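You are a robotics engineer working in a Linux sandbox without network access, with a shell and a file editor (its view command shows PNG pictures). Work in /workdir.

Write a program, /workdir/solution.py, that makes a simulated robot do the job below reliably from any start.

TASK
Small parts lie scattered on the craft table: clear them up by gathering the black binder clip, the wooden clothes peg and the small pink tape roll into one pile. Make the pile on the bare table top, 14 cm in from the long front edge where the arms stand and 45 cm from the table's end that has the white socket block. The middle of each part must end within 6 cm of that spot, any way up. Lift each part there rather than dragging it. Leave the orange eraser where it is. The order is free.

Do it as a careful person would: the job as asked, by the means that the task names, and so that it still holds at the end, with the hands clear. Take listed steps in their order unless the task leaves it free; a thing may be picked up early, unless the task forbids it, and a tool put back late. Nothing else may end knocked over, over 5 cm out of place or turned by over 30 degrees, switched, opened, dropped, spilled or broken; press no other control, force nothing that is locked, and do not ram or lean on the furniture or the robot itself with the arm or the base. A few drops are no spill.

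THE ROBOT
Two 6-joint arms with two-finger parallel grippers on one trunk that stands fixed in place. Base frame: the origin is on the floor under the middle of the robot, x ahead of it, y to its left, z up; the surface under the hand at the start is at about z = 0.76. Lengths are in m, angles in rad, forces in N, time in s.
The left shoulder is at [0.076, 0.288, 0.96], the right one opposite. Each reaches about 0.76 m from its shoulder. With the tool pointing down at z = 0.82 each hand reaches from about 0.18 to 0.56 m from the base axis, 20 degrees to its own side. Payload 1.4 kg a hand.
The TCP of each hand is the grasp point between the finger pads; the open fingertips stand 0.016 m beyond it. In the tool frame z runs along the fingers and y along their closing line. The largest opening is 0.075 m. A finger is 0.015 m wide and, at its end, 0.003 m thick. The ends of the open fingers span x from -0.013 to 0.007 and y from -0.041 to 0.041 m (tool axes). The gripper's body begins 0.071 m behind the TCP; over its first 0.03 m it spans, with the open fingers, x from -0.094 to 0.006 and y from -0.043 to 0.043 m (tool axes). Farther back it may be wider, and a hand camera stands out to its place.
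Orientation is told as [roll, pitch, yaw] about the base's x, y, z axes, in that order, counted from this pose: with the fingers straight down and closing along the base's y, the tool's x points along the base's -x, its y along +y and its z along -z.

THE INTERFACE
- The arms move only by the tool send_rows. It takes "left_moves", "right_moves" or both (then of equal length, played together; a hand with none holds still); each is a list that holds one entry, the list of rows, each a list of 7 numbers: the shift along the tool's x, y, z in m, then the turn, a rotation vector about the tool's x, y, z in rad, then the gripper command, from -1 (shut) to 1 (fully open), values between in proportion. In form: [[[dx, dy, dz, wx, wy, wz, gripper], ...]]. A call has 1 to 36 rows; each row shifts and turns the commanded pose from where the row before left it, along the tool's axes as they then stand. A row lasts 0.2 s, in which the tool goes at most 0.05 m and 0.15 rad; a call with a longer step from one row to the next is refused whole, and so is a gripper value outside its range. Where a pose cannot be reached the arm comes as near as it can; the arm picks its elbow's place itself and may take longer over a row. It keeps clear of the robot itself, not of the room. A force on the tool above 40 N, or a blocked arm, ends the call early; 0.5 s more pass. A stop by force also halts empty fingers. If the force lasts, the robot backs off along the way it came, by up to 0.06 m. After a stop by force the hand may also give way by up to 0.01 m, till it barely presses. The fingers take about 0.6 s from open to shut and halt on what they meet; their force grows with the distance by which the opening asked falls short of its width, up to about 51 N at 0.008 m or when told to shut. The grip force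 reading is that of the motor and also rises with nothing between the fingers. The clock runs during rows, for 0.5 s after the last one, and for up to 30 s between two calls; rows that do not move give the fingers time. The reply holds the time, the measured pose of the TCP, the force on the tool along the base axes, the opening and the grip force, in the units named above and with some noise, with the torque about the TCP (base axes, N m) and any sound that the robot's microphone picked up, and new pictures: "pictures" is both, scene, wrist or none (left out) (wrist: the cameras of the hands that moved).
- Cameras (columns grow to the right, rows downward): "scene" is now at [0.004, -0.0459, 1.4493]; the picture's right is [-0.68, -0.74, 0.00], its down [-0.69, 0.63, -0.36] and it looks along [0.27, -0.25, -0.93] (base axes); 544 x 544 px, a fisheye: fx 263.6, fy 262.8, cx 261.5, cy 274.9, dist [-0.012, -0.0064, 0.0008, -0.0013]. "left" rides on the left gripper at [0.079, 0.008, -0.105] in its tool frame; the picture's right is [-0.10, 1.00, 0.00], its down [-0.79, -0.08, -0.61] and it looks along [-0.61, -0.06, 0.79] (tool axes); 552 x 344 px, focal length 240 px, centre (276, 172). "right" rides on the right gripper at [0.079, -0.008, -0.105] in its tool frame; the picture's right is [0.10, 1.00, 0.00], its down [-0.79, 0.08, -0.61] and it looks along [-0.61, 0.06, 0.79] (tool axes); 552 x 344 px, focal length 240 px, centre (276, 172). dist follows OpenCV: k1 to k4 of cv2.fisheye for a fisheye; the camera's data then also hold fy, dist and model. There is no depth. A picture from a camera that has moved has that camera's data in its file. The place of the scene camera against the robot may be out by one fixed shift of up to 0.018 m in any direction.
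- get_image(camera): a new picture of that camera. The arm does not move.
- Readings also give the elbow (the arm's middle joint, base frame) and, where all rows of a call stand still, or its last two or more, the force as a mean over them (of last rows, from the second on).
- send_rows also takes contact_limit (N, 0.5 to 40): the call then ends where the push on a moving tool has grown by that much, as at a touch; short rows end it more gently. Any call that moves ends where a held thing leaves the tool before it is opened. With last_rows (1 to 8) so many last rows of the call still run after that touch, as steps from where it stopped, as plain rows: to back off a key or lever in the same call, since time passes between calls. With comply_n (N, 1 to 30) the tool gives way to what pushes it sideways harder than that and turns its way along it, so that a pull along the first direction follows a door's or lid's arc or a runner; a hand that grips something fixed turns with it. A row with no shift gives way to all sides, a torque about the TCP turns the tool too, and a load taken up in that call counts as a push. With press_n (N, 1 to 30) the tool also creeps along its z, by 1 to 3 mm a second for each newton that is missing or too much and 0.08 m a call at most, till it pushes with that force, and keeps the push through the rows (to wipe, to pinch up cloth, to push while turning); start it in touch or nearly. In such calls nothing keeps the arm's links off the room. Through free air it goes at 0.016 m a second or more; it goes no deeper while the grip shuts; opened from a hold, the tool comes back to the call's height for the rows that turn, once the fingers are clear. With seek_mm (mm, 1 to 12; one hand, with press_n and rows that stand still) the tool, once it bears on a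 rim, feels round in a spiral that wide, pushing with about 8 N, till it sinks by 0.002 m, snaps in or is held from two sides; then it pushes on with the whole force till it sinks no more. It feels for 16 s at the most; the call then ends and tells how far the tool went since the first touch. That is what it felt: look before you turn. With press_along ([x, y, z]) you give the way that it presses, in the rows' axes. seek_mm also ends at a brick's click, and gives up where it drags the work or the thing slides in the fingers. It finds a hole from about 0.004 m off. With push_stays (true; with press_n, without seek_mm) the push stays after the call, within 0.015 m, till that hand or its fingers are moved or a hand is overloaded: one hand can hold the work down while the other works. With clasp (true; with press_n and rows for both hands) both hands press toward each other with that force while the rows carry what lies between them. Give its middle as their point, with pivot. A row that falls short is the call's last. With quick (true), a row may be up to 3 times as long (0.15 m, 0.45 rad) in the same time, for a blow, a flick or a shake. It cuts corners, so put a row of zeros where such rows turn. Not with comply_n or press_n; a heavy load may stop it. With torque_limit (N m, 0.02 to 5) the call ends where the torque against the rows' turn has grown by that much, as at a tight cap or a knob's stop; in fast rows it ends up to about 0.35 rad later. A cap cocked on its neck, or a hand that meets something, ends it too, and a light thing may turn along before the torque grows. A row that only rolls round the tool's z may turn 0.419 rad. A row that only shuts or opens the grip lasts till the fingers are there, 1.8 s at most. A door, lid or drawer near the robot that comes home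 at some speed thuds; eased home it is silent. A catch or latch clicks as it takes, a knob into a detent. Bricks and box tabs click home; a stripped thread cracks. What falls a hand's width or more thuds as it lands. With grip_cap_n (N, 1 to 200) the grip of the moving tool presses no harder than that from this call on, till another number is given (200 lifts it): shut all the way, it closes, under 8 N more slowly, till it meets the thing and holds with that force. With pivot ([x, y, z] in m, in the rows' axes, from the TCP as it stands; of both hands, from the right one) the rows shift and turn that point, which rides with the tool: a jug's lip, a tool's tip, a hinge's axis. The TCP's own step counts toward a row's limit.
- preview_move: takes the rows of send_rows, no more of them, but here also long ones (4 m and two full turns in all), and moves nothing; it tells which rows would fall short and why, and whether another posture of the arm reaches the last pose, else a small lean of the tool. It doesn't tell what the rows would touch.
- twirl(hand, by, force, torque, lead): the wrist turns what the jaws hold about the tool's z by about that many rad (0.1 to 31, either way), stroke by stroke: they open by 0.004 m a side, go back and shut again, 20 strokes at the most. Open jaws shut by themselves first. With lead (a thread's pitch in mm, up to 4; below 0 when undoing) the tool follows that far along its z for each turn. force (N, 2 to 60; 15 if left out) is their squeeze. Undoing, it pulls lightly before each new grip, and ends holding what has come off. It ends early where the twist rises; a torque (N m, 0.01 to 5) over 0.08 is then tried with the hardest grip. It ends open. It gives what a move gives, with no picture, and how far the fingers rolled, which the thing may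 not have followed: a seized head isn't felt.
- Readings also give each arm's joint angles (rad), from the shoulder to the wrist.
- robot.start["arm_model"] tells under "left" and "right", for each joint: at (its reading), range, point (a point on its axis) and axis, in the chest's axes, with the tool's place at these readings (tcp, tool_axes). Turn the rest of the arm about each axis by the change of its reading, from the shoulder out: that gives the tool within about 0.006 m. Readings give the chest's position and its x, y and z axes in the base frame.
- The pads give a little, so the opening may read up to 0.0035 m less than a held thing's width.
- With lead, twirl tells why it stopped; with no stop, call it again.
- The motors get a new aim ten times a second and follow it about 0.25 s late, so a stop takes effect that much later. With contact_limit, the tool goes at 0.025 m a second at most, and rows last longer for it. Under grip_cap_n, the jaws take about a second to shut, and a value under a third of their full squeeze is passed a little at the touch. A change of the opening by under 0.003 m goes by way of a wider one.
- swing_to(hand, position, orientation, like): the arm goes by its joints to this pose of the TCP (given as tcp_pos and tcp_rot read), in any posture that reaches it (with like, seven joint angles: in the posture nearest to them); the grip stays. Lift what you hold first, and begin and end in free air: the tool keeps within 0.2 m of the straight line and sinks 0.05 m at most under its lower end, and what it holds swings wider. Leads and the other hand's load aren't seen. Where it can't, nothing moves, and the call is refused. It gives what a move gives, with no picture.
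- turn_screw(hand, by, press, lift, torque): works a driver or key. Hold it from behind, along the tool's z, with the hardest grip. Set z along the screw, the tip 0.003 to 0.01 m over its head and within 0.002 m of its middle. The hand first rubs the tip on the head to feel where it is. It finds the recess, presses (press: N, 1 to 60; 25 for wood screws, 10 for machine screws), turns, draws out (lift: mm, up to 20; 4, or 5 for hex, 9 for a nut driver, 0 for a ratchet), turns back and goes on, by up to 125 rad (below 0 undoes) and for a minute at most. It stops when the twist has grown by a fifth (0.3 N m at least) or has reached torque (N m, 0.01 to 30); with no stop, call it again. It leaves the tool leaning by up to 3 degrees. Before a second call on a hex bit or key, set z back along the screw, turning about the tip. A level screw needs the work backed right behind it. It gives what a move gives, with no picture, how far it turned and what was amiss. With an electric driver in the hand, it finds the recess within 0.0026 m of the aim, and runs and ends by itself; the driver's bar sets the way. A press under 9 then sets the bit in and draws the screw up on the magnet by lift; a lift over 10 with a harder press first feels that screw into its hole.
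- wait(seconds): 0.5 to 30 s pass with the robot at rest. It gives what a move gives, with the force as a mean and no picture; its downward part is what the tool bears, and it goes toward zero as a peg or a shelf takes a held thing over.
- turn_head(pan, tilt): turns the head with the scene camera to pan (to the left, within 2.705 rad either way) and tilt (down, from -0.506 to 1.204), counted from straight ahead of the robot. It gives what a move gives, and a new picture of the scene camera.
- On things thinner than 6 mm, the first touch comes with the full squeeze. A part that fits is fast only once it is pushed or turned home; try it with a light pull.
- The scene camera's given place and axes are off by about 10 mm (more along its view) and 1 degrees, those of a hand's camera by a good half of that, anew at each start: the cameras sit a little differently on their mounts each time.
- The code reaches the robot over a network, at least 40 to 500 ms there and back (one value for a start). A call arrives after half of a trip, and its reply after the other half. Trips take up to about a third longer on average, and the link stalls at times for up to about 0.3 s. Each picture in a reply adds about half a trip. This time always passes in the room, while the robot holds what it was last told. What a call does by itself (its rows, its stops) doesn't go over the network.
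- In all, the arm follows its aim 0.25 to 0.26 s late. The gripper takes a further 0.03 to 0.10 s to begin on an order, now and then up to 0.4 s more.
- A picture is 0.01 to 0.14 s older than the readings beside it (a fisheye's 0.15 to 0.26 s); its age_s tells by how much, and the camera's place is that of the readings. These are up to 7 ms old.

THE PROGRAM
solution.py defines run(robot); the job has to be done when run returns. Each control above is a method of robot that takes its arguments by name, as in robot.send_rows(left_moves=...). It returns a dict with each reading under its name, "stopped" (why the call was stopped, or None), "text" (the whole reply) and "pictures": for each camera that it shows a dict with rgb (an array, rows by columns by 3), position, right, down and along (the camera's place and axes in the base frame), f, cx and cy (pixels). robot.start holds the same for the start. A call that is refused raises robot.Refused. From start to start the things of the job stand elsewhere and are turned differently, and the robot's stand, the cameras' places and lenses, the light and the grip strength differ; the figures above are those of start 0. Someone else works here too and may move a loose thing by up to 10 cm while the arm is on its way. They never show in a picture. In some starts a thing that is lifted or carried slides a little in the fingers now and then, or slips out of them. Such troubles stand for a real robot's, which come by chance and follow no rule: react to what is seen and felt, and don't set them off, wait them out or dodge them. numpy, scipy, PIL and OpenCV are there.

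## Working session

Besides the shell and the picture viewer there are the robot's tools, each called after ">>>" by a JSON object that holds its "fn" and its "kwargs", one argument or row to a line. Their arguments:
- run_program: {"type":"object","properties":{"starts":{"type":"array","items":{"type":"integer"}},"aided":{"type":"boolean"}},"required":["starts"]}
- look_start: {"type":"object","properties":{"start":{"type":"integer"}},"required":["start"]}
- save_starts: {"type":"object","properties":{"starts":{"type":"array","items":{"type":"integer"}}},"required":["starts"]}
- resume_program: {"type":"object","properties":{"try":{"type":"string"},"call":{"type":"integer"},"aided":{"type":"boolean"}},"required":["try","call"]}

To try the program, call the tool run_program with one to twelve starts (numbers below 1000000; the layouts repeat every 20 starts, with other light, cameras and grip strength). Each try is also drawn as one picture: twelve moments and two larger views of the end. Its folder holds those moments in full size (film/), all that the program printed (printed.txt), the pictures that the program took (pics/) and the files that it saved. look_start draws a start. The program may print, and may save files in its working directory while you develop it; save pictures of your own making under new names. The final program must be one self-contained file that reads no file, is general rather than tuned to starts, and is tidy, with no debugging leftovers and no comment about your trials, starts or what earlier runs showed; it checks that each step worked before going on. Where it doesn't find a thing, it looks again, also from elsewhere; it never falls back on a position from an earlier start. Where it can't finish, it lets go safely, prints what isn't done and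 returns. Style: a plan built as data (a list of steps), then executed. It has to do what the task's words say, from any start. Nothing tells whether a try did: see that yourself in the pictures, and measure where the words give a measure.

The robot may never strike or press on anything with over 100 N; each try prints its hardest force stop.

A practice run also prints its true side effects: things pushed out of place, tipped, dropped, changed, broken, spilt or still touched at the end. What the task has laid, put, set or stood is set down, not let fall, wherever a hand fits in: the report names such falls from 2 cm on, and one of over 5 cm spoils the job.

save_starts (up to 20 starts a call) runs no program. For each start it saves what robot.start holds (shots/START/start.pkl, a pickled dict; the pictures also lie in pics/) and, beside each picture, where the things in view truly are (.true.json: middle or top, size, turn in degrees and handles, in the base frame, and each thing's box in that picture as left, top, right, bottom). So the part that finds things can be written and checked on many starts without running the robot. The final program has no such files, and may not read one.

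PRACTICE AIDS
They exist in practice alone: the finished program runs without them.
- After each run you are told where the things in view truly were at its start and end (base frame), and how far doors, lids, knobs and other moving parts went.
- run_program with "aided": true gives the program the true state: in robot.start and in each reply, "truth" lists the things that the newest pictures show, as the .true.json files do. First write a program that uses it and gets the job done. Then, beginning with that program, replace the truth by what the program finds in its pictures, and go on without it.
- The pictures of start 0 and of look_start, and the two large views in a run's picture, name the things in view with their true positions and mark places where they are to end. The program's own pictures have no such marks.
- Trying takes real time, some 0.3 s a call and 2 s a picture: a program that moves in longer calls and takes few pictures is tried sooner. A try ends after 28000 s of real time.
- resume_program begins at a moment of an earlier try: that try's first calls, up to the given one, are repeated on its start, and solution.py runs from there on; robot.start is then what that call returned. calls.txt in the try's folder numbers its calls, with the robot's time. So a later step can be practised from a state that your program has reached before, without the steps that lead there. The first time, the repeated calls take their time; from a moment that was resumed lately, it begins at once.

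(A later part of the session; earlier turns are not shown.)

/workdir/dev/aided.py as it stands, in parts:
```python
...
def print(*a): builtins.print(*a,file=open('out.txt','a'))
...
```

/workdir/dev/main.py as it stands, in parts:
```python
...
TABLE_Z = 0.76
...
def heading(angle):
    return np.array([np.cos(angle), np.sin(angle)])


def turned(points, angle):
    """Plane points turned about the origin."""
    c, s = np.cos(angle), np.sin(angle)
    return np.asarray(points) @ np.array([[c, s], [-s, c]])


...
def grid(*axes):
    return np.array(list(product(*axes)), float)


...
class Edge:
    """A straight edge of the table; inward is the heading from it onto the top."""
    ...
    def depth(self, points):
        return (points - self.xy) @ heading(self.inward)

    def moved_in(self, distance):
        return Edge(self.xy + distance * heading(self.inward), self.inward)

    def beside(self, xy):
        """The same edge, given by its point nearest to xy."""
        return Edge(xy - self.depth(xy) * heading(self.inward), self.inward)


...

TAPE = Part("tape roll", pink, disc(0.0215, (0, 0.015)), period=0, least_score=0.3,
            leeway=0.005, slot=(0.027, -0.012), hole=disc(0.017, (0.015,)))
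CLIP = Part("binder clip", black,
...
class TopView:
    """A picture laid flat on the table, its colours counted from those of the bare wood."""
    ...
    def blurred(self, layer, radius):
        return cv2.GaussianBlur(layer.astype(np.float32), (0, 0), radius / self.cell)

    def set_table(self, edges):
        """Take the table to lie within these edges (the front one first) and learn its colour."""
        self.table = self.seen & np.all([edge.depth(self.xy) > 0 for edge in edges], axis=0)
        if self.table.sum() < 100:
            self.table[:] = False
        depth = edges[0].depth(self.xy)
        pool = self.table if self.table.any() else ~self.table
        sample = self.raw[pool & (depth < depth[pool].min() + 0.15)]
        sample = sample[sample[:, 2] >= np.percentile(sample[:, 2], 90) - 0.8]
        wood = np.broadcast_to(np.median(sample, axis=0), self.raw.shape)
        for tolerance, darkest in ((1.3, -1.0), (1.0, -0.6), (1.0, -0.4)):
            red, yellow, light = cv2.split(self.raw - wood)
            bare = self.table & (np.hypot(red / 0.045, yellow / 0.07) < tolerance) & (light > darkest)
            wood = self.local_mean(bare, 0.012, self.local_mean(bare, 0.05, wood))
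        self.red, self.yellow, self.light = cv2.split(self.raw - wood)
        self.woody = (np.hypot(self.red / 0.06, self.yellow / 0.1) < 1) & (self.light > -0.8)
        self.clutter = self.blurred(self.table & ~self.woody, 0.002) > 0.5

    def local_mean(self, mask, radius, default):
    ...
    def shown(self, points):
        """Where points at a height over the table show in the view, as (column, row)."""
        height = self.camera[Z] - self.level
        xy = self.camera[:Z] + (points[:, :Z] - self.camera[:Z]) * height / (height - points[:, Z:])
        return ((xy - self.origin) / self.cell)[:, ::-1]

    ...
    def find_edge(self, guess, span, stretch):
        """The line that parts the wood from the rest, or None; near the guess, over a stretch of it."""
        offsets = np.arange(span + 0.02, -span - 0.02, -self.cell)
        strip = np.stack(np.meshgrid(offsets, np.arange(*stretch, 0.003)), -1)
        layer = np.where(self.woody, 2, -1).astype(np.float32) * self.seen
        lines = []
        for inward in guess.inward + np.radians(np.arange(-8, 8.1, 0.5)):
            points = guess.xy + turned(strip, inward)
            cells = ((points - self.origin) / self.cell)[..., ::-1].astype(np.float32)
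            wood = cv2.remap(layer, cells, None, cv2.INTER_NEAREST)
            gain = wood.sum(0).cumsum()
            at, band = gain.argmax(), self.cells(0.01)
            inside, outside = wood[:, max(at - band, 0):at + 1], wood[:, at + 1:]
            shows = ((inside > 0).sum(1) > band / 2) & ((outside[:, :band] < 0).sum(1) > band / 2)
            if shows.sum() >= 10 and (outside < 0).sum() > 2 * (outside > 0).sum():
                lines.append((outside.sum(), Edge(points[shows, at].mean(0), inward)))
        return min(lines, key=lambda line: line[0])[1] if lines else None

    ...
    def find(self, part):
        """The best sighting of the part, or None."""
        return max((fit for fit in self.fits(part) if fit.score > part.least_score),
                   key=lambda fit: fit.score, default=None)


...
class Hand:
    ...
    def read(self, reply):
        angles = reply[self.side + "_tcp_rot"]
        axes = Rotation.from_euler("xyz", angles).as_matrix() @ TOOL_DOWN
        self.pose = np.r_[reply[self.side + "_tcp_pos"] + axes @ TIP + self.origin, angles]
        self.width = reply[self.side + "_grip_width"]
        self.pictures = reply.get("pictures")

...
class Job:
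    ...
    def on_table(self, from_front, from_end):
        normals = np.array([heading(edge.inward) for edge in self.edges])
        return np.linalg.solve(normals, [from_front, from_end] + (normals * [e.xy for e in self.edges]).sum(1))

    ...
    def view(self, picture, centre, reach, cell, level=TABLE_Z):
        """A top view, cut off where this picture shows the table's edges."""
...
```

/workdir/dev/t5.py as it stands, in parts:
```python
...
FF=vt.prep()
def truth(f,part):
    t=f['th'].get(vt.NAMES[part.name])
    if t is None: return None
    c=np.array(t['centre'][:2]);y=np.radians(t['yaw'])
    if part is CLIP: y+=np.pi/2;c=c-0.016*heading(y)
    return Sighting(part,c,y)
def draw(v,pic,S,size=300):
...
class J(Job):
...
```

View /workdir/pics/a.png

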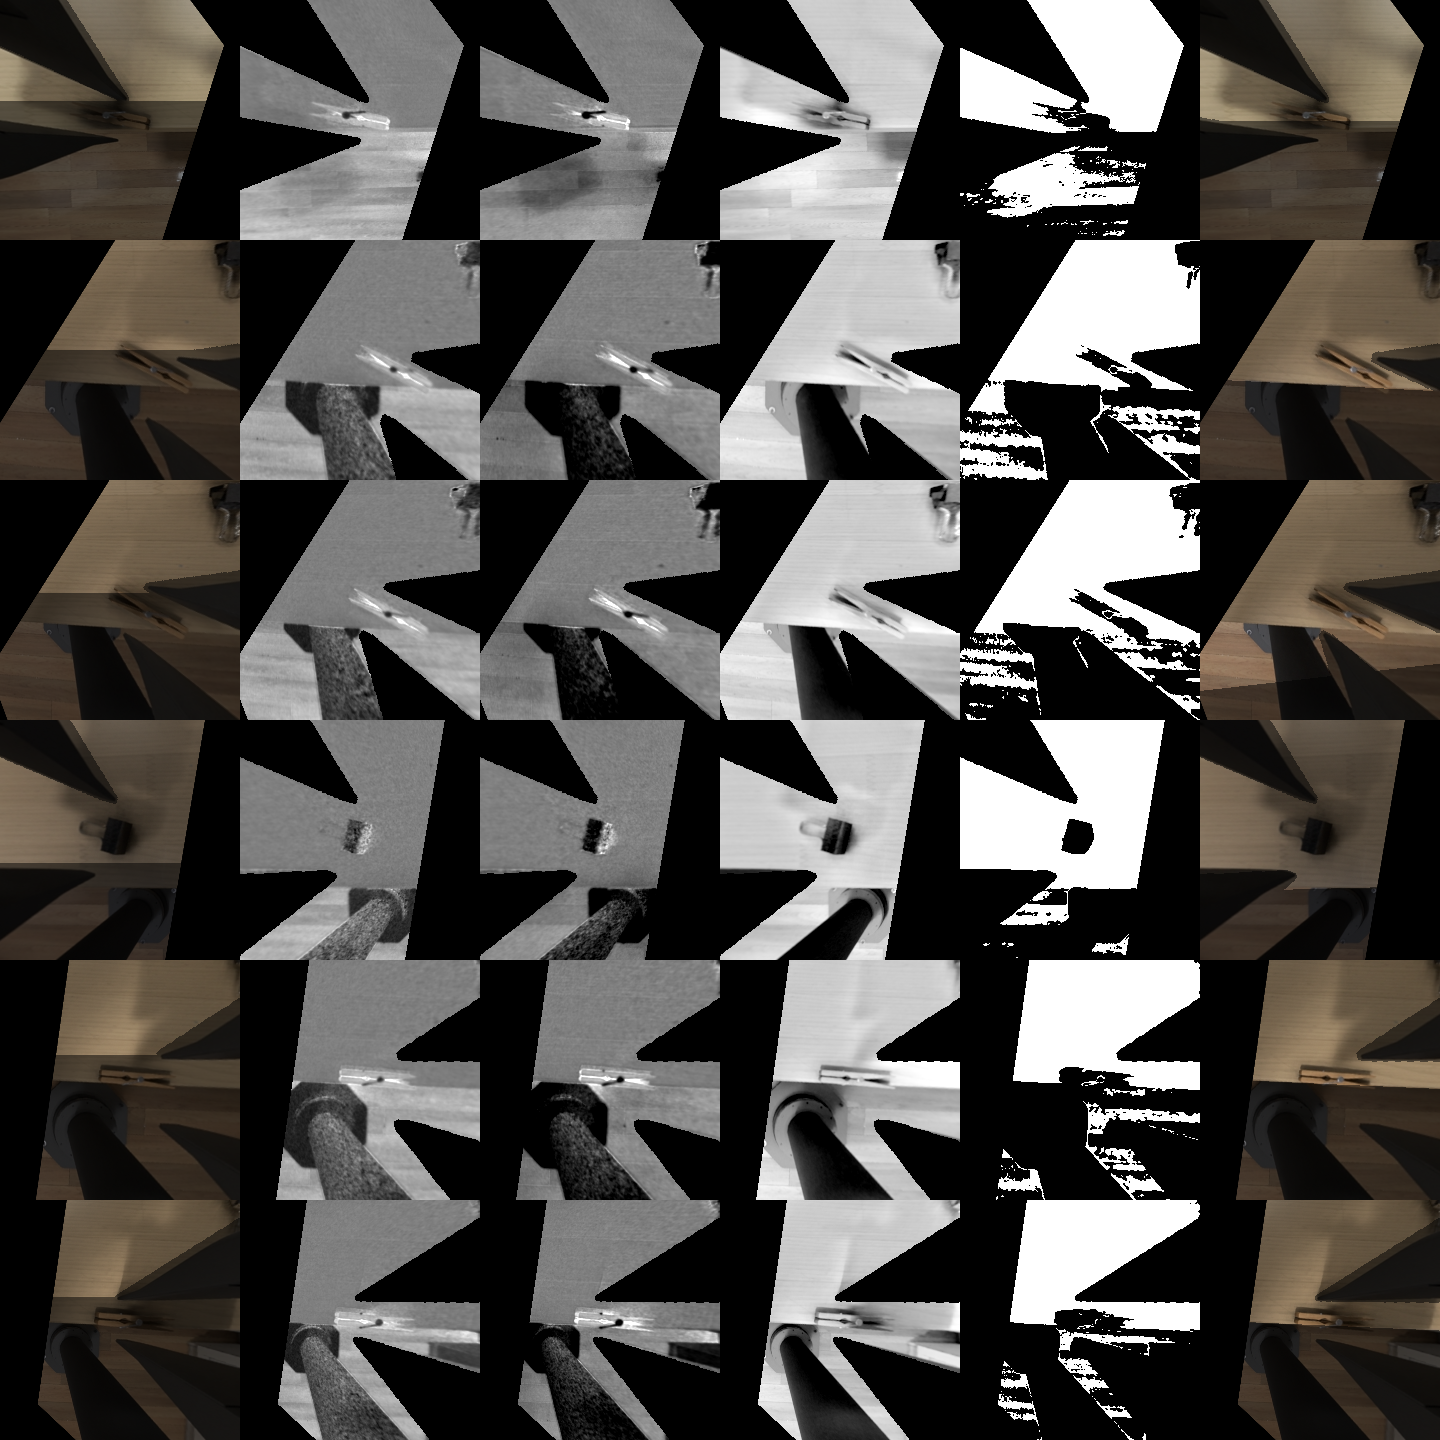

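```bash
cd /workdir/dev; python3 - <<'EOF'
s=open('main.py').read()
s=s.replace('''        self.woody = (np.hypot(self.red / 0.06, self.yellow / 0.1) < 1) & (self.light > -0.8)
        self.clutter = self.blurred(self.table & ~self.woody, 0.002) > 0.5
''','''        woody = (np.hypot(self.red / 0.06, self.yellow / 0.1) < 1) & (self.light > -0.9)
        self.clutter = self.blurred(self.table & ~woody, 0.002) > 0.5
''')
s=s.replace('''        layer = np.where(self.woody, 2, -1).astype(np.float32) * self.seen
''','''        top = (np.hypot(self.red / 0.032, self.yellow / 0.06) < 1) & (self.light > -0.8)
        layer = np.where(self.blurred(top, self.cell) > 0.5, 1.5, -1).astype(np.float32) * self.seen
''')
s=s.replace("least_score=0.3,\n            leeway=0.005, slot=(0.027","least_score=0.15,\n            leeway=0.005, slot=(0.027")
open('main.py','w').write(s)
EOF
cat > t8.py <<'EOF'
from t5 import *
def one(n):
    f=FF[n];j=J(f);kind=f['tag'].split()[0]
    if kind=='scene':
        wr=[Edge(np.array([0.40, 0.0]), 0.0), Edge(np.array([0.0, -0.3]), np.pi / 2)]
        v=TopView(f['pic'],(0.45,-0.15),(0.32,0.55),0.002,TABLE_Z,wr)
        fr=v.find_edge(Edge(np.array([0.33, 0.0]), 0.0), 0.13, (-0.35, 0.35))
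        en=fr and v.find_edge(Edge(fr.xy+turned((0,-0.45),fr.inward),fr.inward+np.pi/2),0.18,(-0.25,-0.01))
        E=[fr,en];vis=[1,1]
        if en:
            j.edges=[fr,Edge(en.xy,fr.inward+np.pi/2)];v2=j.view(f['pic'],j.on_table(0.15,0.41),(0.23,0.45),0.002)
            s=v2.find(TAPE);T=truth(f,TAPE);print(f['run'],'scene spot err',(turned(s.xy-j.spot,-fr.inward)-(T.xy-f['goal']))*1000);j=J(f)
    else:
        c=f['tip'][:2];v=TopView(f['pic'],c,0.12,0.001,TABLE_Z,[e.moved_in(0.03) for e in j.edges])
        E=[v.find_edge(e.beside(c),0.06,(-.12,.12)) for e in j.edges]
        vis=[(v.seen&(e.depth(v.xy)<-0.025)).sum()>300 for e in j.edges]
    v.table=v.seen;im=draw(v,f['pic'],[],240)[::-1,::-1].copy();k=240/v.seen.shape[0]
    for e in E:
        if e: p=v.shown(np.array([[*(e.xy+t*heading(e.inward+np.pi/2)),0] for t in(-1,1)]))*k;cv2.line(im,*[tuple(q.round().astype(int)) for q in p],(0,0,255),1)
    im=im[::-1,::-1][:,-240:].copy();cv2.putText(im,f['run'][9:]+' '+kind,(3,12),0,0.45,(255,0,0),1)
    return [dict(run=f['run'],kind=kind,i=i,vis=vis[i],d=e and g.depth(e.xy)*1000,a=e and np.degrees(e.inward-g.inward)) for i,(e,g) in enumerate(zip(E,j.edges))],im
N=[n for n,f in enumerate(FF) if f['tag'].split()[0] in('scene','corner','edge','hover','low','touch') and (f['tag']!='scene' or f['i']==3)]
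R=Pool(2).map(one,N)
for k in('scene','corner','edge','hover','low','touch'):
    for i in(0,1):
        o=[x for r in R for x in r[0] if x['kind']==k and x['i']==i]
        print(k,i,'missed',sum(x['vis'] and x['d'] is None for x in o),'d',np.sort([x['d'] for x in o if x['d'] is not None]).round().astype(int).tolist(),'a',np.sort([abs(x['a']) for x in o if x['d'] is not None])[-3:])
A=[im for o,im in R if any(x['vis'] and x['d'] is None or x['d'] is not None and (abs(x['d'])>20 or abs(x['a'])>6) for x in o)]
print(len(A));vt.grid(A[:30],6)
EOF
python3 t8.py
```

```text
bad 006_start5 left [ 0.1  1.2 -0.1 -1.2] [ 3.2  1.4 -2.9]
005_start1 scene spot err [9.2 8.1]
005_start2 scene spot err [2.9 0.6]
005_start3 scene spot err [ 5. -3.]
006_start14 scene spot err [  -0.9 -112.8]
006_start18 scene spot err [  -8. -105.]
006_start4 scene spot err [ -0.8 -11.8]
006_start5 scene spot err [ 8.1 -2.1]
006_start8 scene spot err [4.  0.2]
005_start9 scene spot err [ -1. -93.]
006_start10 scene spot err [11.9  1.6]
006_start11 scene spot err [  1. -61.]
006_start12 scene spot err [ 3. -3.]
006_start19 scene spot err [ 4.9 -0.2]
006_start20 scene spot err [ 3. -3.]
006_start6 scene spot err [ 3. -1.]
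006_start7 scene spot err [4.  1.3]
scene 0 missed 0 d [-15, -6, -6, -4, 0, 2, 4, 14, 15, 20, 20, 20, 28, 28, 32, 37] a [1.  1.5 1.5]
scene 1 missed 0 d [-16, -13, -10, -9, -7, -4, 0, 6, 15, 19, 25, 27, 53, 106, 109, 109] a [8.5 9.  9.5]
corner 0 missed 0 d [-6, -5, -3, -2, -1, 0, 0, 1, 2, 3, 3, 3, 4, 5, 5, 6] a [8. 8. 8.]
corner 1 missed 0 d [-11, -4, -4, -4, -3, 0, 2, 2, 2, 4, 5, 6, 6, 7, 7, 9] a [3.  3.  5.5]
edge 0 missed 0 d [-5, -5, -3, -2, -2, -2, -1, -1, -1, -1, -1, 0, 0, 0, 1, 1, 1, 1, 2, 2, 3, 3, 3, 3, 4, 4, 4, 5, 5, 5, 7, 10] a [4.5 4.5 4.5]
edge 1 missed 0 d [] a []
hover 0 missed 0 d [-5, -2, -2, -1, 0, 0, 1, 2, 2, 2, 2, 2, 2, 2, 3, 3, 3, 4, 4, 5, 5, 6, 6, 8, 8] a [5. 6. 6.]
hover 1 missed 0 d [] a []
low 0 missed 0 d [-5, -3, 0, 1, 1, 1, 2, 2, 2, 2, 2, 3, 3, 3, 3, 3, 3, 4, 6, 6, 9, 10] a [6.5 6.5 8. ]
low 1 missed 0 d [] a []
touch 0 missed 0 d [-3, -1, 0, 0, 2, 2, 2, 3, 3, 3, 3, 4, 4, 4, 4, 5, 9, 10, 14] a [7.  7.  7.5]
touch 1 missed 0 d [] a []
36
```

View /workdir/pics/a.png

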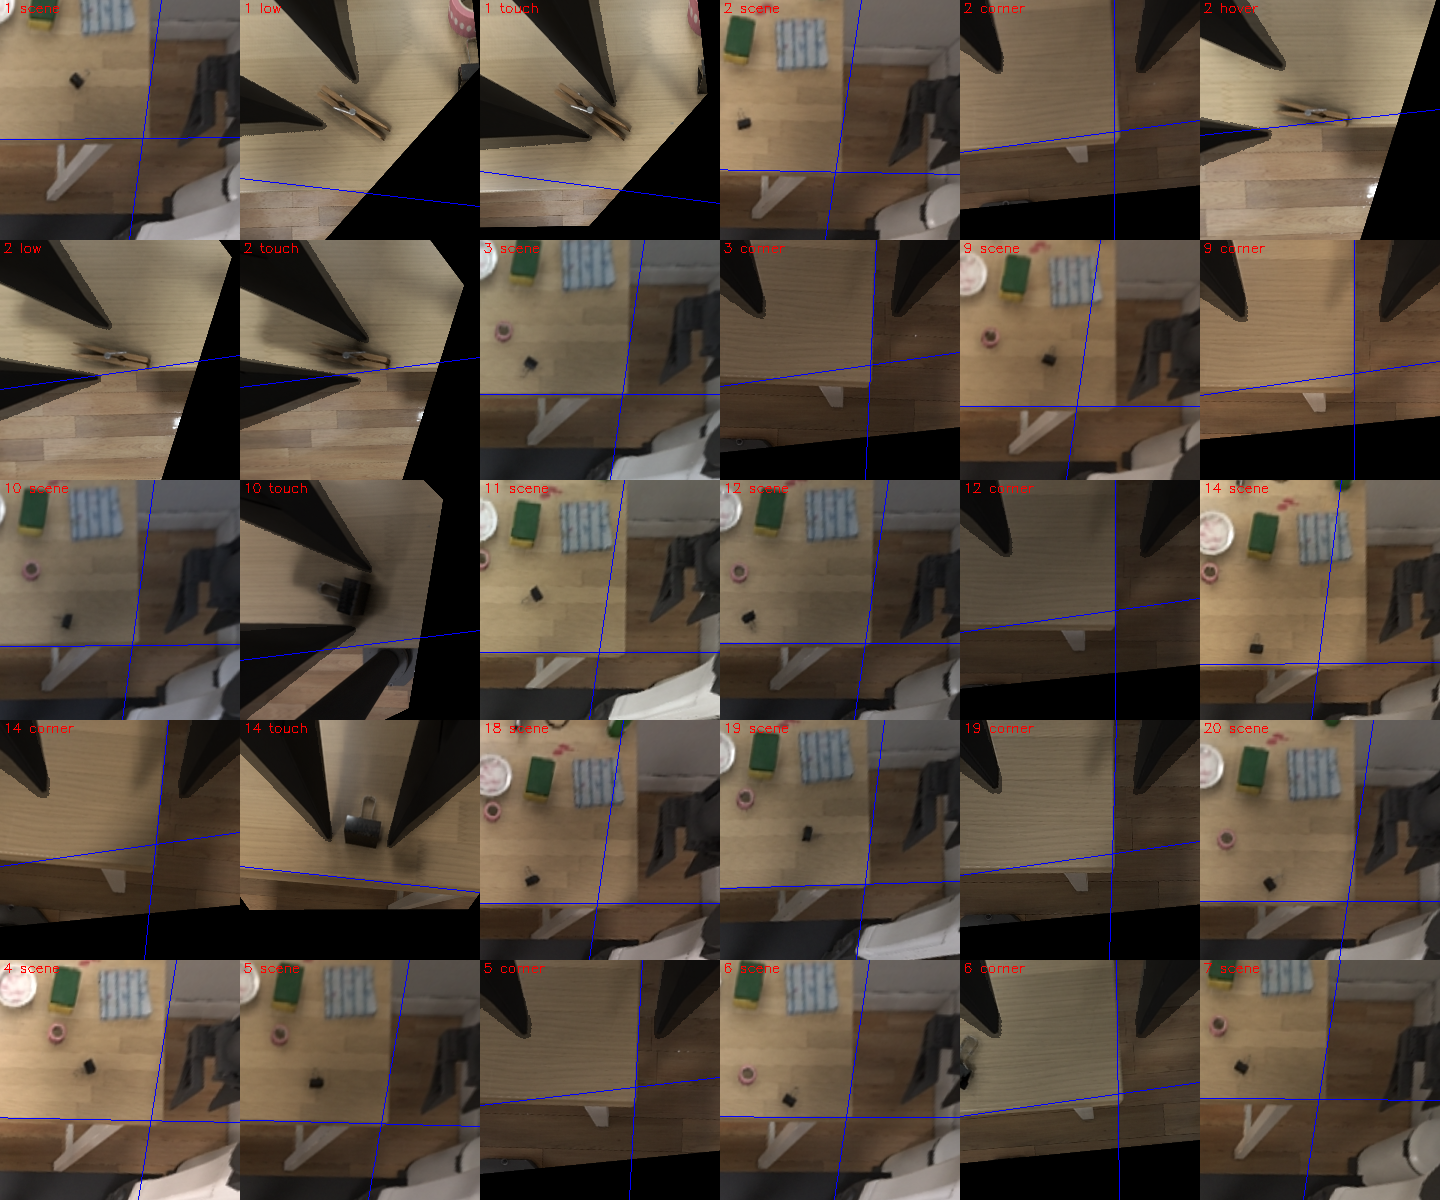

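```bash
cd /workdir; ls; ls dev; wc -l dev/main.py; sed -n 1,420p dev/main.py
```

```text
dev
pics
runs
shots
solution.py
start0
aided.py
cal.py
clipv.py
data.py
feat.py
kin.py
lib.py
main.py
masks.pkl
mont.py
t1.py
t2.py
t3.py
t4.py
t5.pkl
t5.py
t6.py
t7.py
t8.py
tips.py
tips2.py
vision.py
vt.py
849 dev/main.py
"""Gather the tape roll, the binder clip and the clothes peg into one pile on the table.

The head camera finds the table and the parts roughly. The arms know their own poses only
roughly too, so whatever has to be exact is measured close to the fingertips with the hand
cameras, and the height of the table is felt. Lengths are in m, angles in rad.
"""
from dataclasses import dataclass
from itertools import cycle, islice, product

import cv2
import numpy as np
from scipy.optimize import least_squares
from scipy.spatial import cKDTree
from scipy.spatial.transform import Rotation

TABLE_Z = 0.76
SPOT_FROM_FRONT = 0.14
SPOT_FROM_END = 0.45   # the end with the socket block, on the robot's right
WELL_PLACED = 0.042    # the task allows 0.06 from the spot; the rest is kept for errors
PLACED = 0.052

HOVER, LOW, CARRY, HIGH = 0.07, 0.03, 0.038, 0.20  # heights of the fingertips over the table
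FULL_OPENING = 0.075
GRIP_FORCE = 18
TRIES = 10

TOOL_DOWN = np.diag([-1.0, 1.0, -1.0])
TIP = np.array([0.0, 0.0, 0.016])  # between the fingertips, in the tool frame
X, Y, Z, ROLL, PITCH, YAW = range(6)


# ---------------------------------------------------------------- geometry

def heading(angle):
    return np.array([np.cos(angle), np.sin(angle)])


def turned(points, angle):
    """Plane points turned about the origin."""
    c, s = np.cos(angle), np.sin(angle)
    return np.asarray(points) @ np.array([[c, s], [-s, c]])


def wrapped(angle, period=2 * np.pi):
    return (angle + period / 2) % period - period / 2


def ramp(value, low, high):
    return np.clip((value - low) / (high - low), 0, 1)


def grid(*axes):
    return np.array(list(product(*axes)), float)


def disc(radius, heights):
    return np.array([(*radius * heading(a), z) for a in np.arange(24) * np.pi / 12 for z in heights])


def tool_frame(pose):
    """TCP and tool axes of a pose (or of many): the fingertips' x, y, z, then roll, pitch, yaw."""
    axes = Rotation.from_euler("xyz", pose[..., ROLL:]).as_matrix() @ TOOL_DOWN
    return pose[..., :ROLL] - axes @ TIP, axes


def at_height(pose, z):
    pose = np.array(pose, float)
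    pose[..., Z] = z
    return pose


def project(picture, points):
    """Pixels of base-frame points; far outside the picture for points behind the camera."""
    ray = points - picture["position"]
    x, y, z = ray @ picture["right"], ray @ picture["down"], ray @ picture["along"]
    if picture.get("model") == "fisheye":
        radius = np.hypot(x, y) + 1e-9
        angle = np.arctan2(radius, z)
        scale = angle * np.polyval([*picture["dist"][::-1], 1], angle ** 2) / radius
    else:
        scale = 1 / np.maximum(z, 1e-4)
    return np.stack([picture["cx"] + picture["f"] * scale * x,
                     picture["cy"] + picture.get("fy", picture["f"]) * scale * y], -1)


def hull_mask(shape, pixels):
    hull = cv2.convexHull(np.round(np.clip(pixels, -2000, 2000) * 16).astype(np.int32))
    return cv2.fillConvexPoly(np.zeros(shape, np.uint8), hull, 1, shift=4) > 0


def grown(mask, radius):
    kernel = cv2.getStructuringElement(cv2.MORPH_ELLIPSE, (2 * radius + 1,) * 2)
    return cv2.dilate(mask.astype(np.uint8), kernel) > 0


@dataclass
class Edge:
    """A straight edge of the table; inward is the heading from it onto the top."""
    xy: np.ndarray
    inward: float

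    def depth(self, points):
        return (points - self.xy) @ heading(self.inward)

    def moved_in(self, distance):
        return Edge(self.xy + distance * heading(self.inward), self.inward)

    def beside(self, xy):
        """The same edge, given by its point nearest to xy."""
        return Edge(xy - self.depth(xy) * heading(self.inward), self.inward)


# ---------------------------------------------------------------- the parts

def pink(view):
    return ramp(np.minimum(view.red, -view.yellow), 0.075, 0.165)


def black(view):
    """Dark, or colourless right beside something dark, as a glint is."""
    dark = ramp(-view.light, 0.55, 0.85) * (view.red < 0.2)
    grey = ramp(-view.light - 2 * (view.red + view.yellow), 0.6, 0.9) * (view.red < 0.1)
    return np.maximum(dark, grey * grown((dark > 0.9) & view.seen, view.cells(0.009)))


def tan(view):
    """A little warmer than the table, but neither yellow nor at the fringe of something orange."""
    orange = view.blurred(view.red * (view.yellow > 0), 0.003) > 0.27
    warm = ramp(view.red + 0.6 * view.yellow, 0.05, 0.13)
    warm *= (view.yellow > -0.03) & (view.yellow < 2.5 * view.red + 0.03)
    return warm * ~grown(orange, view.cells(0.01))


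@dataclass(eq=False)
class Part:
    """A part in its own frame: the origin on the table under the grasp, the jaws closing along y."""
    name: str
    colour: object          # top view -> how much each of its cells looks like the body
    body: np.ndarray        # corners of the solid that has this colour
    period: float           # the turn after which it looks the same; 0 if it is round
    least_score: float      # what a fit needs to count as a sighting
    leeway: float           # how far along x from the origin it may be gripped
    slot: tuple             # its place in the pile: from the spot inward, and away from the end
    middle: float = 0.0     # x of the middle of the whole part
    hole: np.ndarray = None
    wires: np.ndarray = None

    @property
    def width(self):
        return np.ptp(self.body[:, Y])

    @property
    def footprint(self):
        """Points that fill the part's outline on the table."""
        corners = self.body if self.wires is None else np.r_[self.body, self.wires]
        hull = cv2.convexHull(corners[:, :Z].astype(np.float32))
        points = grid(*[np.arange(-0.048, 0.049, 0.003)] * 2)
        return points[[cv2.pointPolygonTest(hull, tuple(point), True) > -0.001 for point in points]]


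TAPE = Part("tape roll", pink, disc(0.0215, (0, 0.015)), period=0, least_score=0.15,
            leeway=0.005, slot=(0.027, -0.012), hole=disc(0.017, (0.015,)))
CLIP = Part("binder clip", black,
            np.array([(x, y, z) for x, z in ((-0.010, 0), (-0.005, 0.017), (0.012, 0.003), (0.012, 0))
                      for y in (-0.016, 0.016)]),
            period=2 * np.pi, least_score=0.4, leeway=0.005, slot=(-0.027, -0.012), middle=0.016,
            wires=grid((0.020, 0.042), (-0.006, 0.006), (0.002,)))
PEG = Part("clothes peg", tan, grid((-0.035, 0.035), (-0.006, 0.006), (0, 0.010)), period=np.pi,
           least_score=0.3, leeway=0.012, slot=(0.0, 0.028))
PARTS = (TAPE, CLIP, PEG)


@dataclass
class Sighting:
    part: Part
    xy: np.ndarray
    yaw: float
    score: float = 0.0

    def laid_out(self, points):
        """Points of the part's frame, where it lies; a z stays the height over the table."""
        return np.c_[self.xy + turned(points[:, :Z], self.yaw), points[:, Z:]]

    @property
    def middle(self):
        return self.xy + self.part.middle * heading(self.yaw)


# ---------------------------------------------------------------- seeing

class TopView:
    """A picture laid flat on the table, its colours counted from those of the bare wood."""

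    def __init__(self, picture, centre, reach, cell, level, edges):
        self.camera, self.cell, self.level = picture["position"], cell, level
        self.origin = np.asarray(centre) - reach
        shape = np.round(2 * np.broadcast_to(reach, 2) / cell).astype(int)
        self.xy = self.origin + cell * np.stack(np.indices(shape), -1)
        pixels = project(picture, np.dstack([self.xy, np.full(shape, level)]))
        pixels = np.clip(pixels, -9, 9999).astype(np.float32)
        clear = picture.get("clear", np.ones(picture["rgb"].shape[:2])).astype(np.float32)
        self.seen = cv2.remap(clear, pixels, None, cv2.INTER_LINEAR) > 0.99
        smooth = cv2.GaussianBlur(picture["rgb"].astype(np.float32), (0, 0), 0.6)
        r, g, b = cv2.split(np.log(cv2.remap(smooth, pixels, None, cv2.INTER_LINEAR) + 5))
        self.raw = np.dstack([r - g, g - b, g])
        self.set_table(edges)

    def cells(self, length):
        return max(1, int(round(length / self.cell)))

    def blurred(self, layer, radius):
        return cv2.GaussianBlur(layer.astype(np.float32), (0, 0), radius / self.cell)

    def set_table(self, edges):
        """Take the table to lie within these edges (the front one first) and learn its colour."""
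        self.table = self.seen & np.all([edge.depth(self.xy) > 0 for edge in edges], axis=0)
        if self.table.sum() < 100:
            self.table[:] = False
        depth = edges[0].depth(self.xy)
        pool = self.table if self.table.any() else ~self.table
        sample = self.raw[pool & (depth < depth[pool].min() + 0.15)]
        sample = sample[sample[:, 2] >= np.percentile(sample[:, 2], 90) - 0.8]
        wood = np.broadcast_to(np.median(sample, axis=0), self.raw.shape)
        for tolerance, darkest in ((1.3, -1.0), (1.0, -0.6), (1.0, -0.4)):
            red, yellow, light = cv2.split(self.raw - wood)
            bare = self.table & (np.hypot(red / 0.045, yellow / 0.07) < tolerance) & (light > darkest)
            wood = self.local_mean(bare, 0.012, self.local_mean(bare, 0.05, wood))
        self.red, self.yellow, self.light = cv2.split(self.raw - wood)
        woody = (np.hypot(self.red / 0.06, self.yellow / 0.1) < 1) & (self.light > -0.9)
        self.clutter = self.blurred(self.table & ~woody, 0.002) > 0.5

    def local_mean(self, mask, radius, default):
        """The mean colour of the masked cells nearby, giving way to the default where they are few."""
        size = (2 * self.cells(radius) + 1,) * 2
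        weight = cv2.blur(cv2.blur(mask.astype(np.float32), size), size)[..., None]
        total = cv2.blur(cv2.blur(self.raw * mask[..., None], size), size)
        return (total + 0.03 * default) / (weight + 0.03)

    def shown(self, points):
        """Where points at a height over the table show in the view, as (column, row)."""
        height = self.camera[Z] - self.level
        xy = self.camera[:Z] + (points[:, :Z] - self.camera[:Z]) * height / (height - points[:, Z:])
        return ((xy - self.origin) / self.cell)[:, ::-1]

    def clutter_around(self, sighting):
        """The places where something other than this part lies on the table."""
        part = sighting.part
        own = np.r_[part.body, np.c_[part.footprint, np.zeros(len(part.footprint))]]
        own = hull_mask(self.seen.shape, self.shown(sighting.laid_out(own)))
        return self.xy[self.clutter & ~grown(own, self.cells(0.006))]

    def find_edge(self, guess, span, stretch):
        """The line that parts the wood from the rest, or None; near the guess, over a stretch of it."""
        offsets = np.arange(span + 0.02, -span - 0.02, -self.cell)
        strip = np.stack(np.meshgrid(offsets, np.arange(*stretch, 0.003)), -1)
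        top = (np.hypot(self.red / 0.032, self.yellow / 0.06) < 1) & (self.light > -0.8)
        layer = np.where(self.blurred(top, self.cell) > 0.5, 1.5, -1).astype(np.float32) * self.seen
        lines = []
        for inward in guess.inward + np.radians(np.arange(-8, 8.1, 0.5)):
            points = guess.xy + turned(strip, inward)
            cells = ((points - self.origin) / self.cell)[..., ::-1].astype(np.float32)
            wood = cv2.remap(layer, cells, None, cv2.INTER_NEAREST)
            gain = wood.sum(0).cumsum()
            at, band = gain.argmax(), self.cells(0.01)
            inside, outside = wood[:, max(at - band, 0):at + 1], wood[:, at + 1:]
            shows = ((inside > 0).sum(1) > band / 2) & ((outside[:, :band] < 0).sum(1) > band / 2)
            if shows.sum() >= 10 and (outside < 0).sum() > 2 * (outside > 0).sum():
                lines.append((outside.sum(), Edge(points[shows, at].mean(0), inward)))
        return min(lines, key=lambda line: line[0])[1] if lines else None

    def fits(self, part):
        """The part's outline fitted to each blob of its colour."""
        colour = part.colour(self) * self.table
        bright = np.clip(self.light * 100 + 150, 0, 255).astype(np.uint8)
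        thin = cv2.absdiff(bright, cv2.medianBlur(bright, 2 * self.cells(0.005) + 1)) / 100
        solid = grown((self.blurred(self.clutter, 0.004) > 0.5) | (colour > 0.5), self.cells(0.003))
        lines = ramp(thin, 0.04, 0.2) * self.table * ~solid
        free = np.where(self.table, ~self.clutter, np.where(self.seen, 0.8, 0.5))
        layers = np.dstack([colour, self.table, free, lines]).astype(np.float32)
        blobs = self.blurred(colour, 0.009) * self.blurred(free, 0.03)
        peaks = (blobs > 0.04) & (blobs == cv2.dilate(blobs, np.ones((self.cells(0.04),) * 2)))
        lone = blobs * self.blurred(free, 0.04) ** 3
        for xy in self.xy[peaks][np.argsort(-lone[peaks])[:6]]:
            rough = self.fit(part, layers, xy, np.arange(0, max(part.period, 0.1), np.radians(15)), 0.03)
            if rough.score > 0.1:
                turns = np.radians(np.arange(-10, 11, 2)) if part.period else np.zeros(1)
                yield self.fit(part, layers, rough.xy, rough.yaw + turns, 0.012)

    def fit(self, part, layers, xy, yaws, slide):
        """Slide and turn the outline about a place, for the part's colour in it and wood around it."""
        size, slide = self.cells(0.06), self.cells(slide)
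        centre = np.round(self.shown(np.array([[*xy, 0.006]]))[0])
        crop = cv2.warpAffine(layers, np.c_[np.eye(2), size + slide - centre], (2 * (size + slide) + 1,) * 2)
        colour, table, free, lines = cv2.split(crop)

        def stencil(points, yaw):
            pixels = self.shown(Sighting(part, xy, yaw).laid_out(points)) - centre + size
            return hull_mask((2 * size + 1,) * 2, pixels)

        def mean(layer, mask):
            return cv2.matchTemplate(layer, mask.astype(np.float32), cv2.TM_CCORR) / max(mask.sum(), 1)

        best = Sighting(part, xy, 0.0)
        for yaw in yaws:
            body = stencil(part.body, yaw)
            rim = grown(body, self.cells(0.008)) & ~body
            if part.hole is not None:
                body &= ~stencil(part.hole, yaw)
            score = mean(colour, body) * mean(free, rim)
            score /= 0.4 + 0.6 * mean(table, body) + 1.5 * mean(colour, rim)
            if part.wires is not None:
                score *= 0.8 + 0.7 * mean(lines, stencil(part.wires, yaw))
            if score.max() > best.score:
                at = np.array(np.unravel_index(score.argmax(), score.shape))
                best = Sighting(part, xy + (at - slide) * self.cell, yaw, float(score.max()))
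        return best

    def find(self, part):
        """The best sighting of the part, or None."""
        return max((fit for fit in self.fits(part) if fit.score > part.least_score),
                   key=lambda fit: fit.score, default=None)


def gripper_hulls(opening):
    """The corners of hulls round both fingers and the gripper's body, in the tool frame."""
    half = opening / 2
    finger = np.r_[grid((-0.005, 0.003), (half, half + 0.003), (0.016,)),
                   grid((-0.020, 0.007), (half, half + 0.014), (-0.030,)),
                   grid((-0.045, 0.008), (half, half + 0.030), (-0.071,))]
    return finger, finger * (1, -1, 1), grid((-0.06, 0.008), (-0.068, 0.068), (-0.064, -0.085))


def fingertip_pixels(pictures):
    """The open fingertips: the two peaks of the dark shape that all these pictures share."""
    top, left = 105, 150
    windows = [cv2.GaussianBlur(p["rgb"][top:225, left:400, 0], (0, 0), 0.7) for p in pictures]
    bright = np.log(np.max(windows, axis=0) + 5.0)
    dark = bright < np.mean(np.percentile(bright, (4, 50)))
    labels = cv2.connectedComponents(dark.astype(np.uint8))[1]
    fingers = dark & np.isin(labels, labels[-1])
    skyline = np.where(fingers.any(0), fingers.argmax(0), len(fingers))
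    columns = np.arange(len(skyline))
    first = skyline.argmin()
    second = np.where(abs(columns - first) > 90, skyline, len(fingers)).argmin()
    return np.array([(left + columns[(abs(columns - peak) < 12) & (skyline <= skyline[peak] + 3)].mean(),
                      top + skyline[peak]) for peak in sorted((first, second))])


# ---------------------------------------------------------------- moving

class Hand:
    """One arm with its gripper and camera."""

    def __init__(self, robot, side):
        self.robot, self.side = robot, side
        self.outward = 1 if side == "left" else -1
        self.origin = np.zeros(3)   # added to the readings, so that both hands agree on places
        self.mount = np.zeros(3)    # how far the camera is from its given place, in the tool frame
        self.level = TABLE_Z        # the height at which this hand last felt the table
        self.opening = FULL_OPENING
        self.read(robot.start)
        self.aim = self.pose.copy()
        model, chest = robot.start["arm_model"][side], np.array(robot.start["chest position"])
        real = np.ptp(model["range"], axis=1) > 0
        self.angles, self.ranges, self.joint_axes, self.joint_points = (
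            np.array(model[key])[real] for key in ("at", "range", "axis", "point"))
        self.joint_points += chest
        self.home_tcp, self.home_axes = model["tcp"] + chest, np.transpose(model["tool_axes"])

    def read(self, reply):
        angles = reply[self.side + "_tcp_rot"]
        axes = Rotation.from_euler("xyz", angles).as_matrix() @ TOOL_DOWN
        self.pose = np.r_[reply[self.side + "_tcp_pos"] + axes @ TIP + self.origin, angles]
        self.width = reply[self.side + "_grip_width"]
        self.pictures = reply.get("pictures")

    def shift_frame(self, shift):
        for place in (self.origin, self.pose, self.aim):
            place[:Z] += shift

    def from_shoulder(self, xy):
        return xy - (self.joint_points[0] + self.origin)[:Z]

    def bearing(self, xy):
        x, y = self.from_shoulder(xy)
        return np.arctan2(y, x)

    def reaches(self, poses):
        """Which of these poses the arm can take with its joints well within their ranges."""
        goal_tcp, goal_axes = tool_frame(poses.reshape(-1, 6))
        low, high = self.ranges[:, 0] + 0.12, self.ranges[:, 1] - 0.12
        low[2] = 0.6  # a nearly straight elbow is soft
        angles = np.tile(self.angles, (len(goal_tcp), 1))
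        for _ in range(20):
            turn, shift, joints = np.tile(np.eye(3), (len(angles), 1, 1)), self.origin, []
            for axis, point, change in zip(self.joint_axes, self.joint_points, (angles - self.angles).T):
                joints.append((turn @ axis, turn @ point + shift))
                turn = turn @ Rotation.from_rotvec(np.outer(change, axis)).as_matrix()
                shift = joints[-1][1] - turn @ point
            tcp = turn @ self.home_tcp + shift
            twist = Rotation.from_matrix(goal_axes @ (turn @ self.home_axes).swapaxes(1, 2)).as_rotvec()
            error = np.c_[goal_tcp - tcp, 0.2 * twist][..., None]
            slopes = np.stack([np.c_[np.cross(axis, tcp - point), 0.2 * axis] for axis, point in joints], 1)
            step = np.linalg.solve(slopes @ slopes.swapaxes(1, 2) + 1e-4 * np.eye(6), slopes @ error)
            angles = np.clip(angles + np.clip(step[..., 0], -0.4, 0.4), low, high)
        return (np.linalg.norm(error, axis=(1, 2)) < 0.001).reshape(poses.shape[:-1])

    def reaches_down(self, poses):
        """Which of these poses it can take both on the table and at carrying height."""
        return self.reaches(np.stack([at_height(poses, TABLE_Z + h) for h in (0, CARRY + 0.01)])).all(0)

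    def move(self, pose=None, opening=None, step=0.035, **options):
        """Go straight to the pose and set the opening; tells whether nothing cut the move short."""
        pose = self.aim if pose is None else np.array(pose, float)
        self.opening = self.opening if opening is None else min(opening, FULL_OPENING)
        way = pose - self.aim
        count = max(np.linalg.norm(way[:ROLL]) / step, np.linalg.norm(way[ROLL:]) / 0.12)
        tcp, axes = tool_frame(np.linspace(self.aim, pose, int(np.clip(np.ceil(count), 1, 35)) + 1))
        inverse = axes[:-1].swapaxes(1, 2)
        rows = np.c_[(inverse @ np.diff(tcp, axis=0)[..., None])[..., 0],
```

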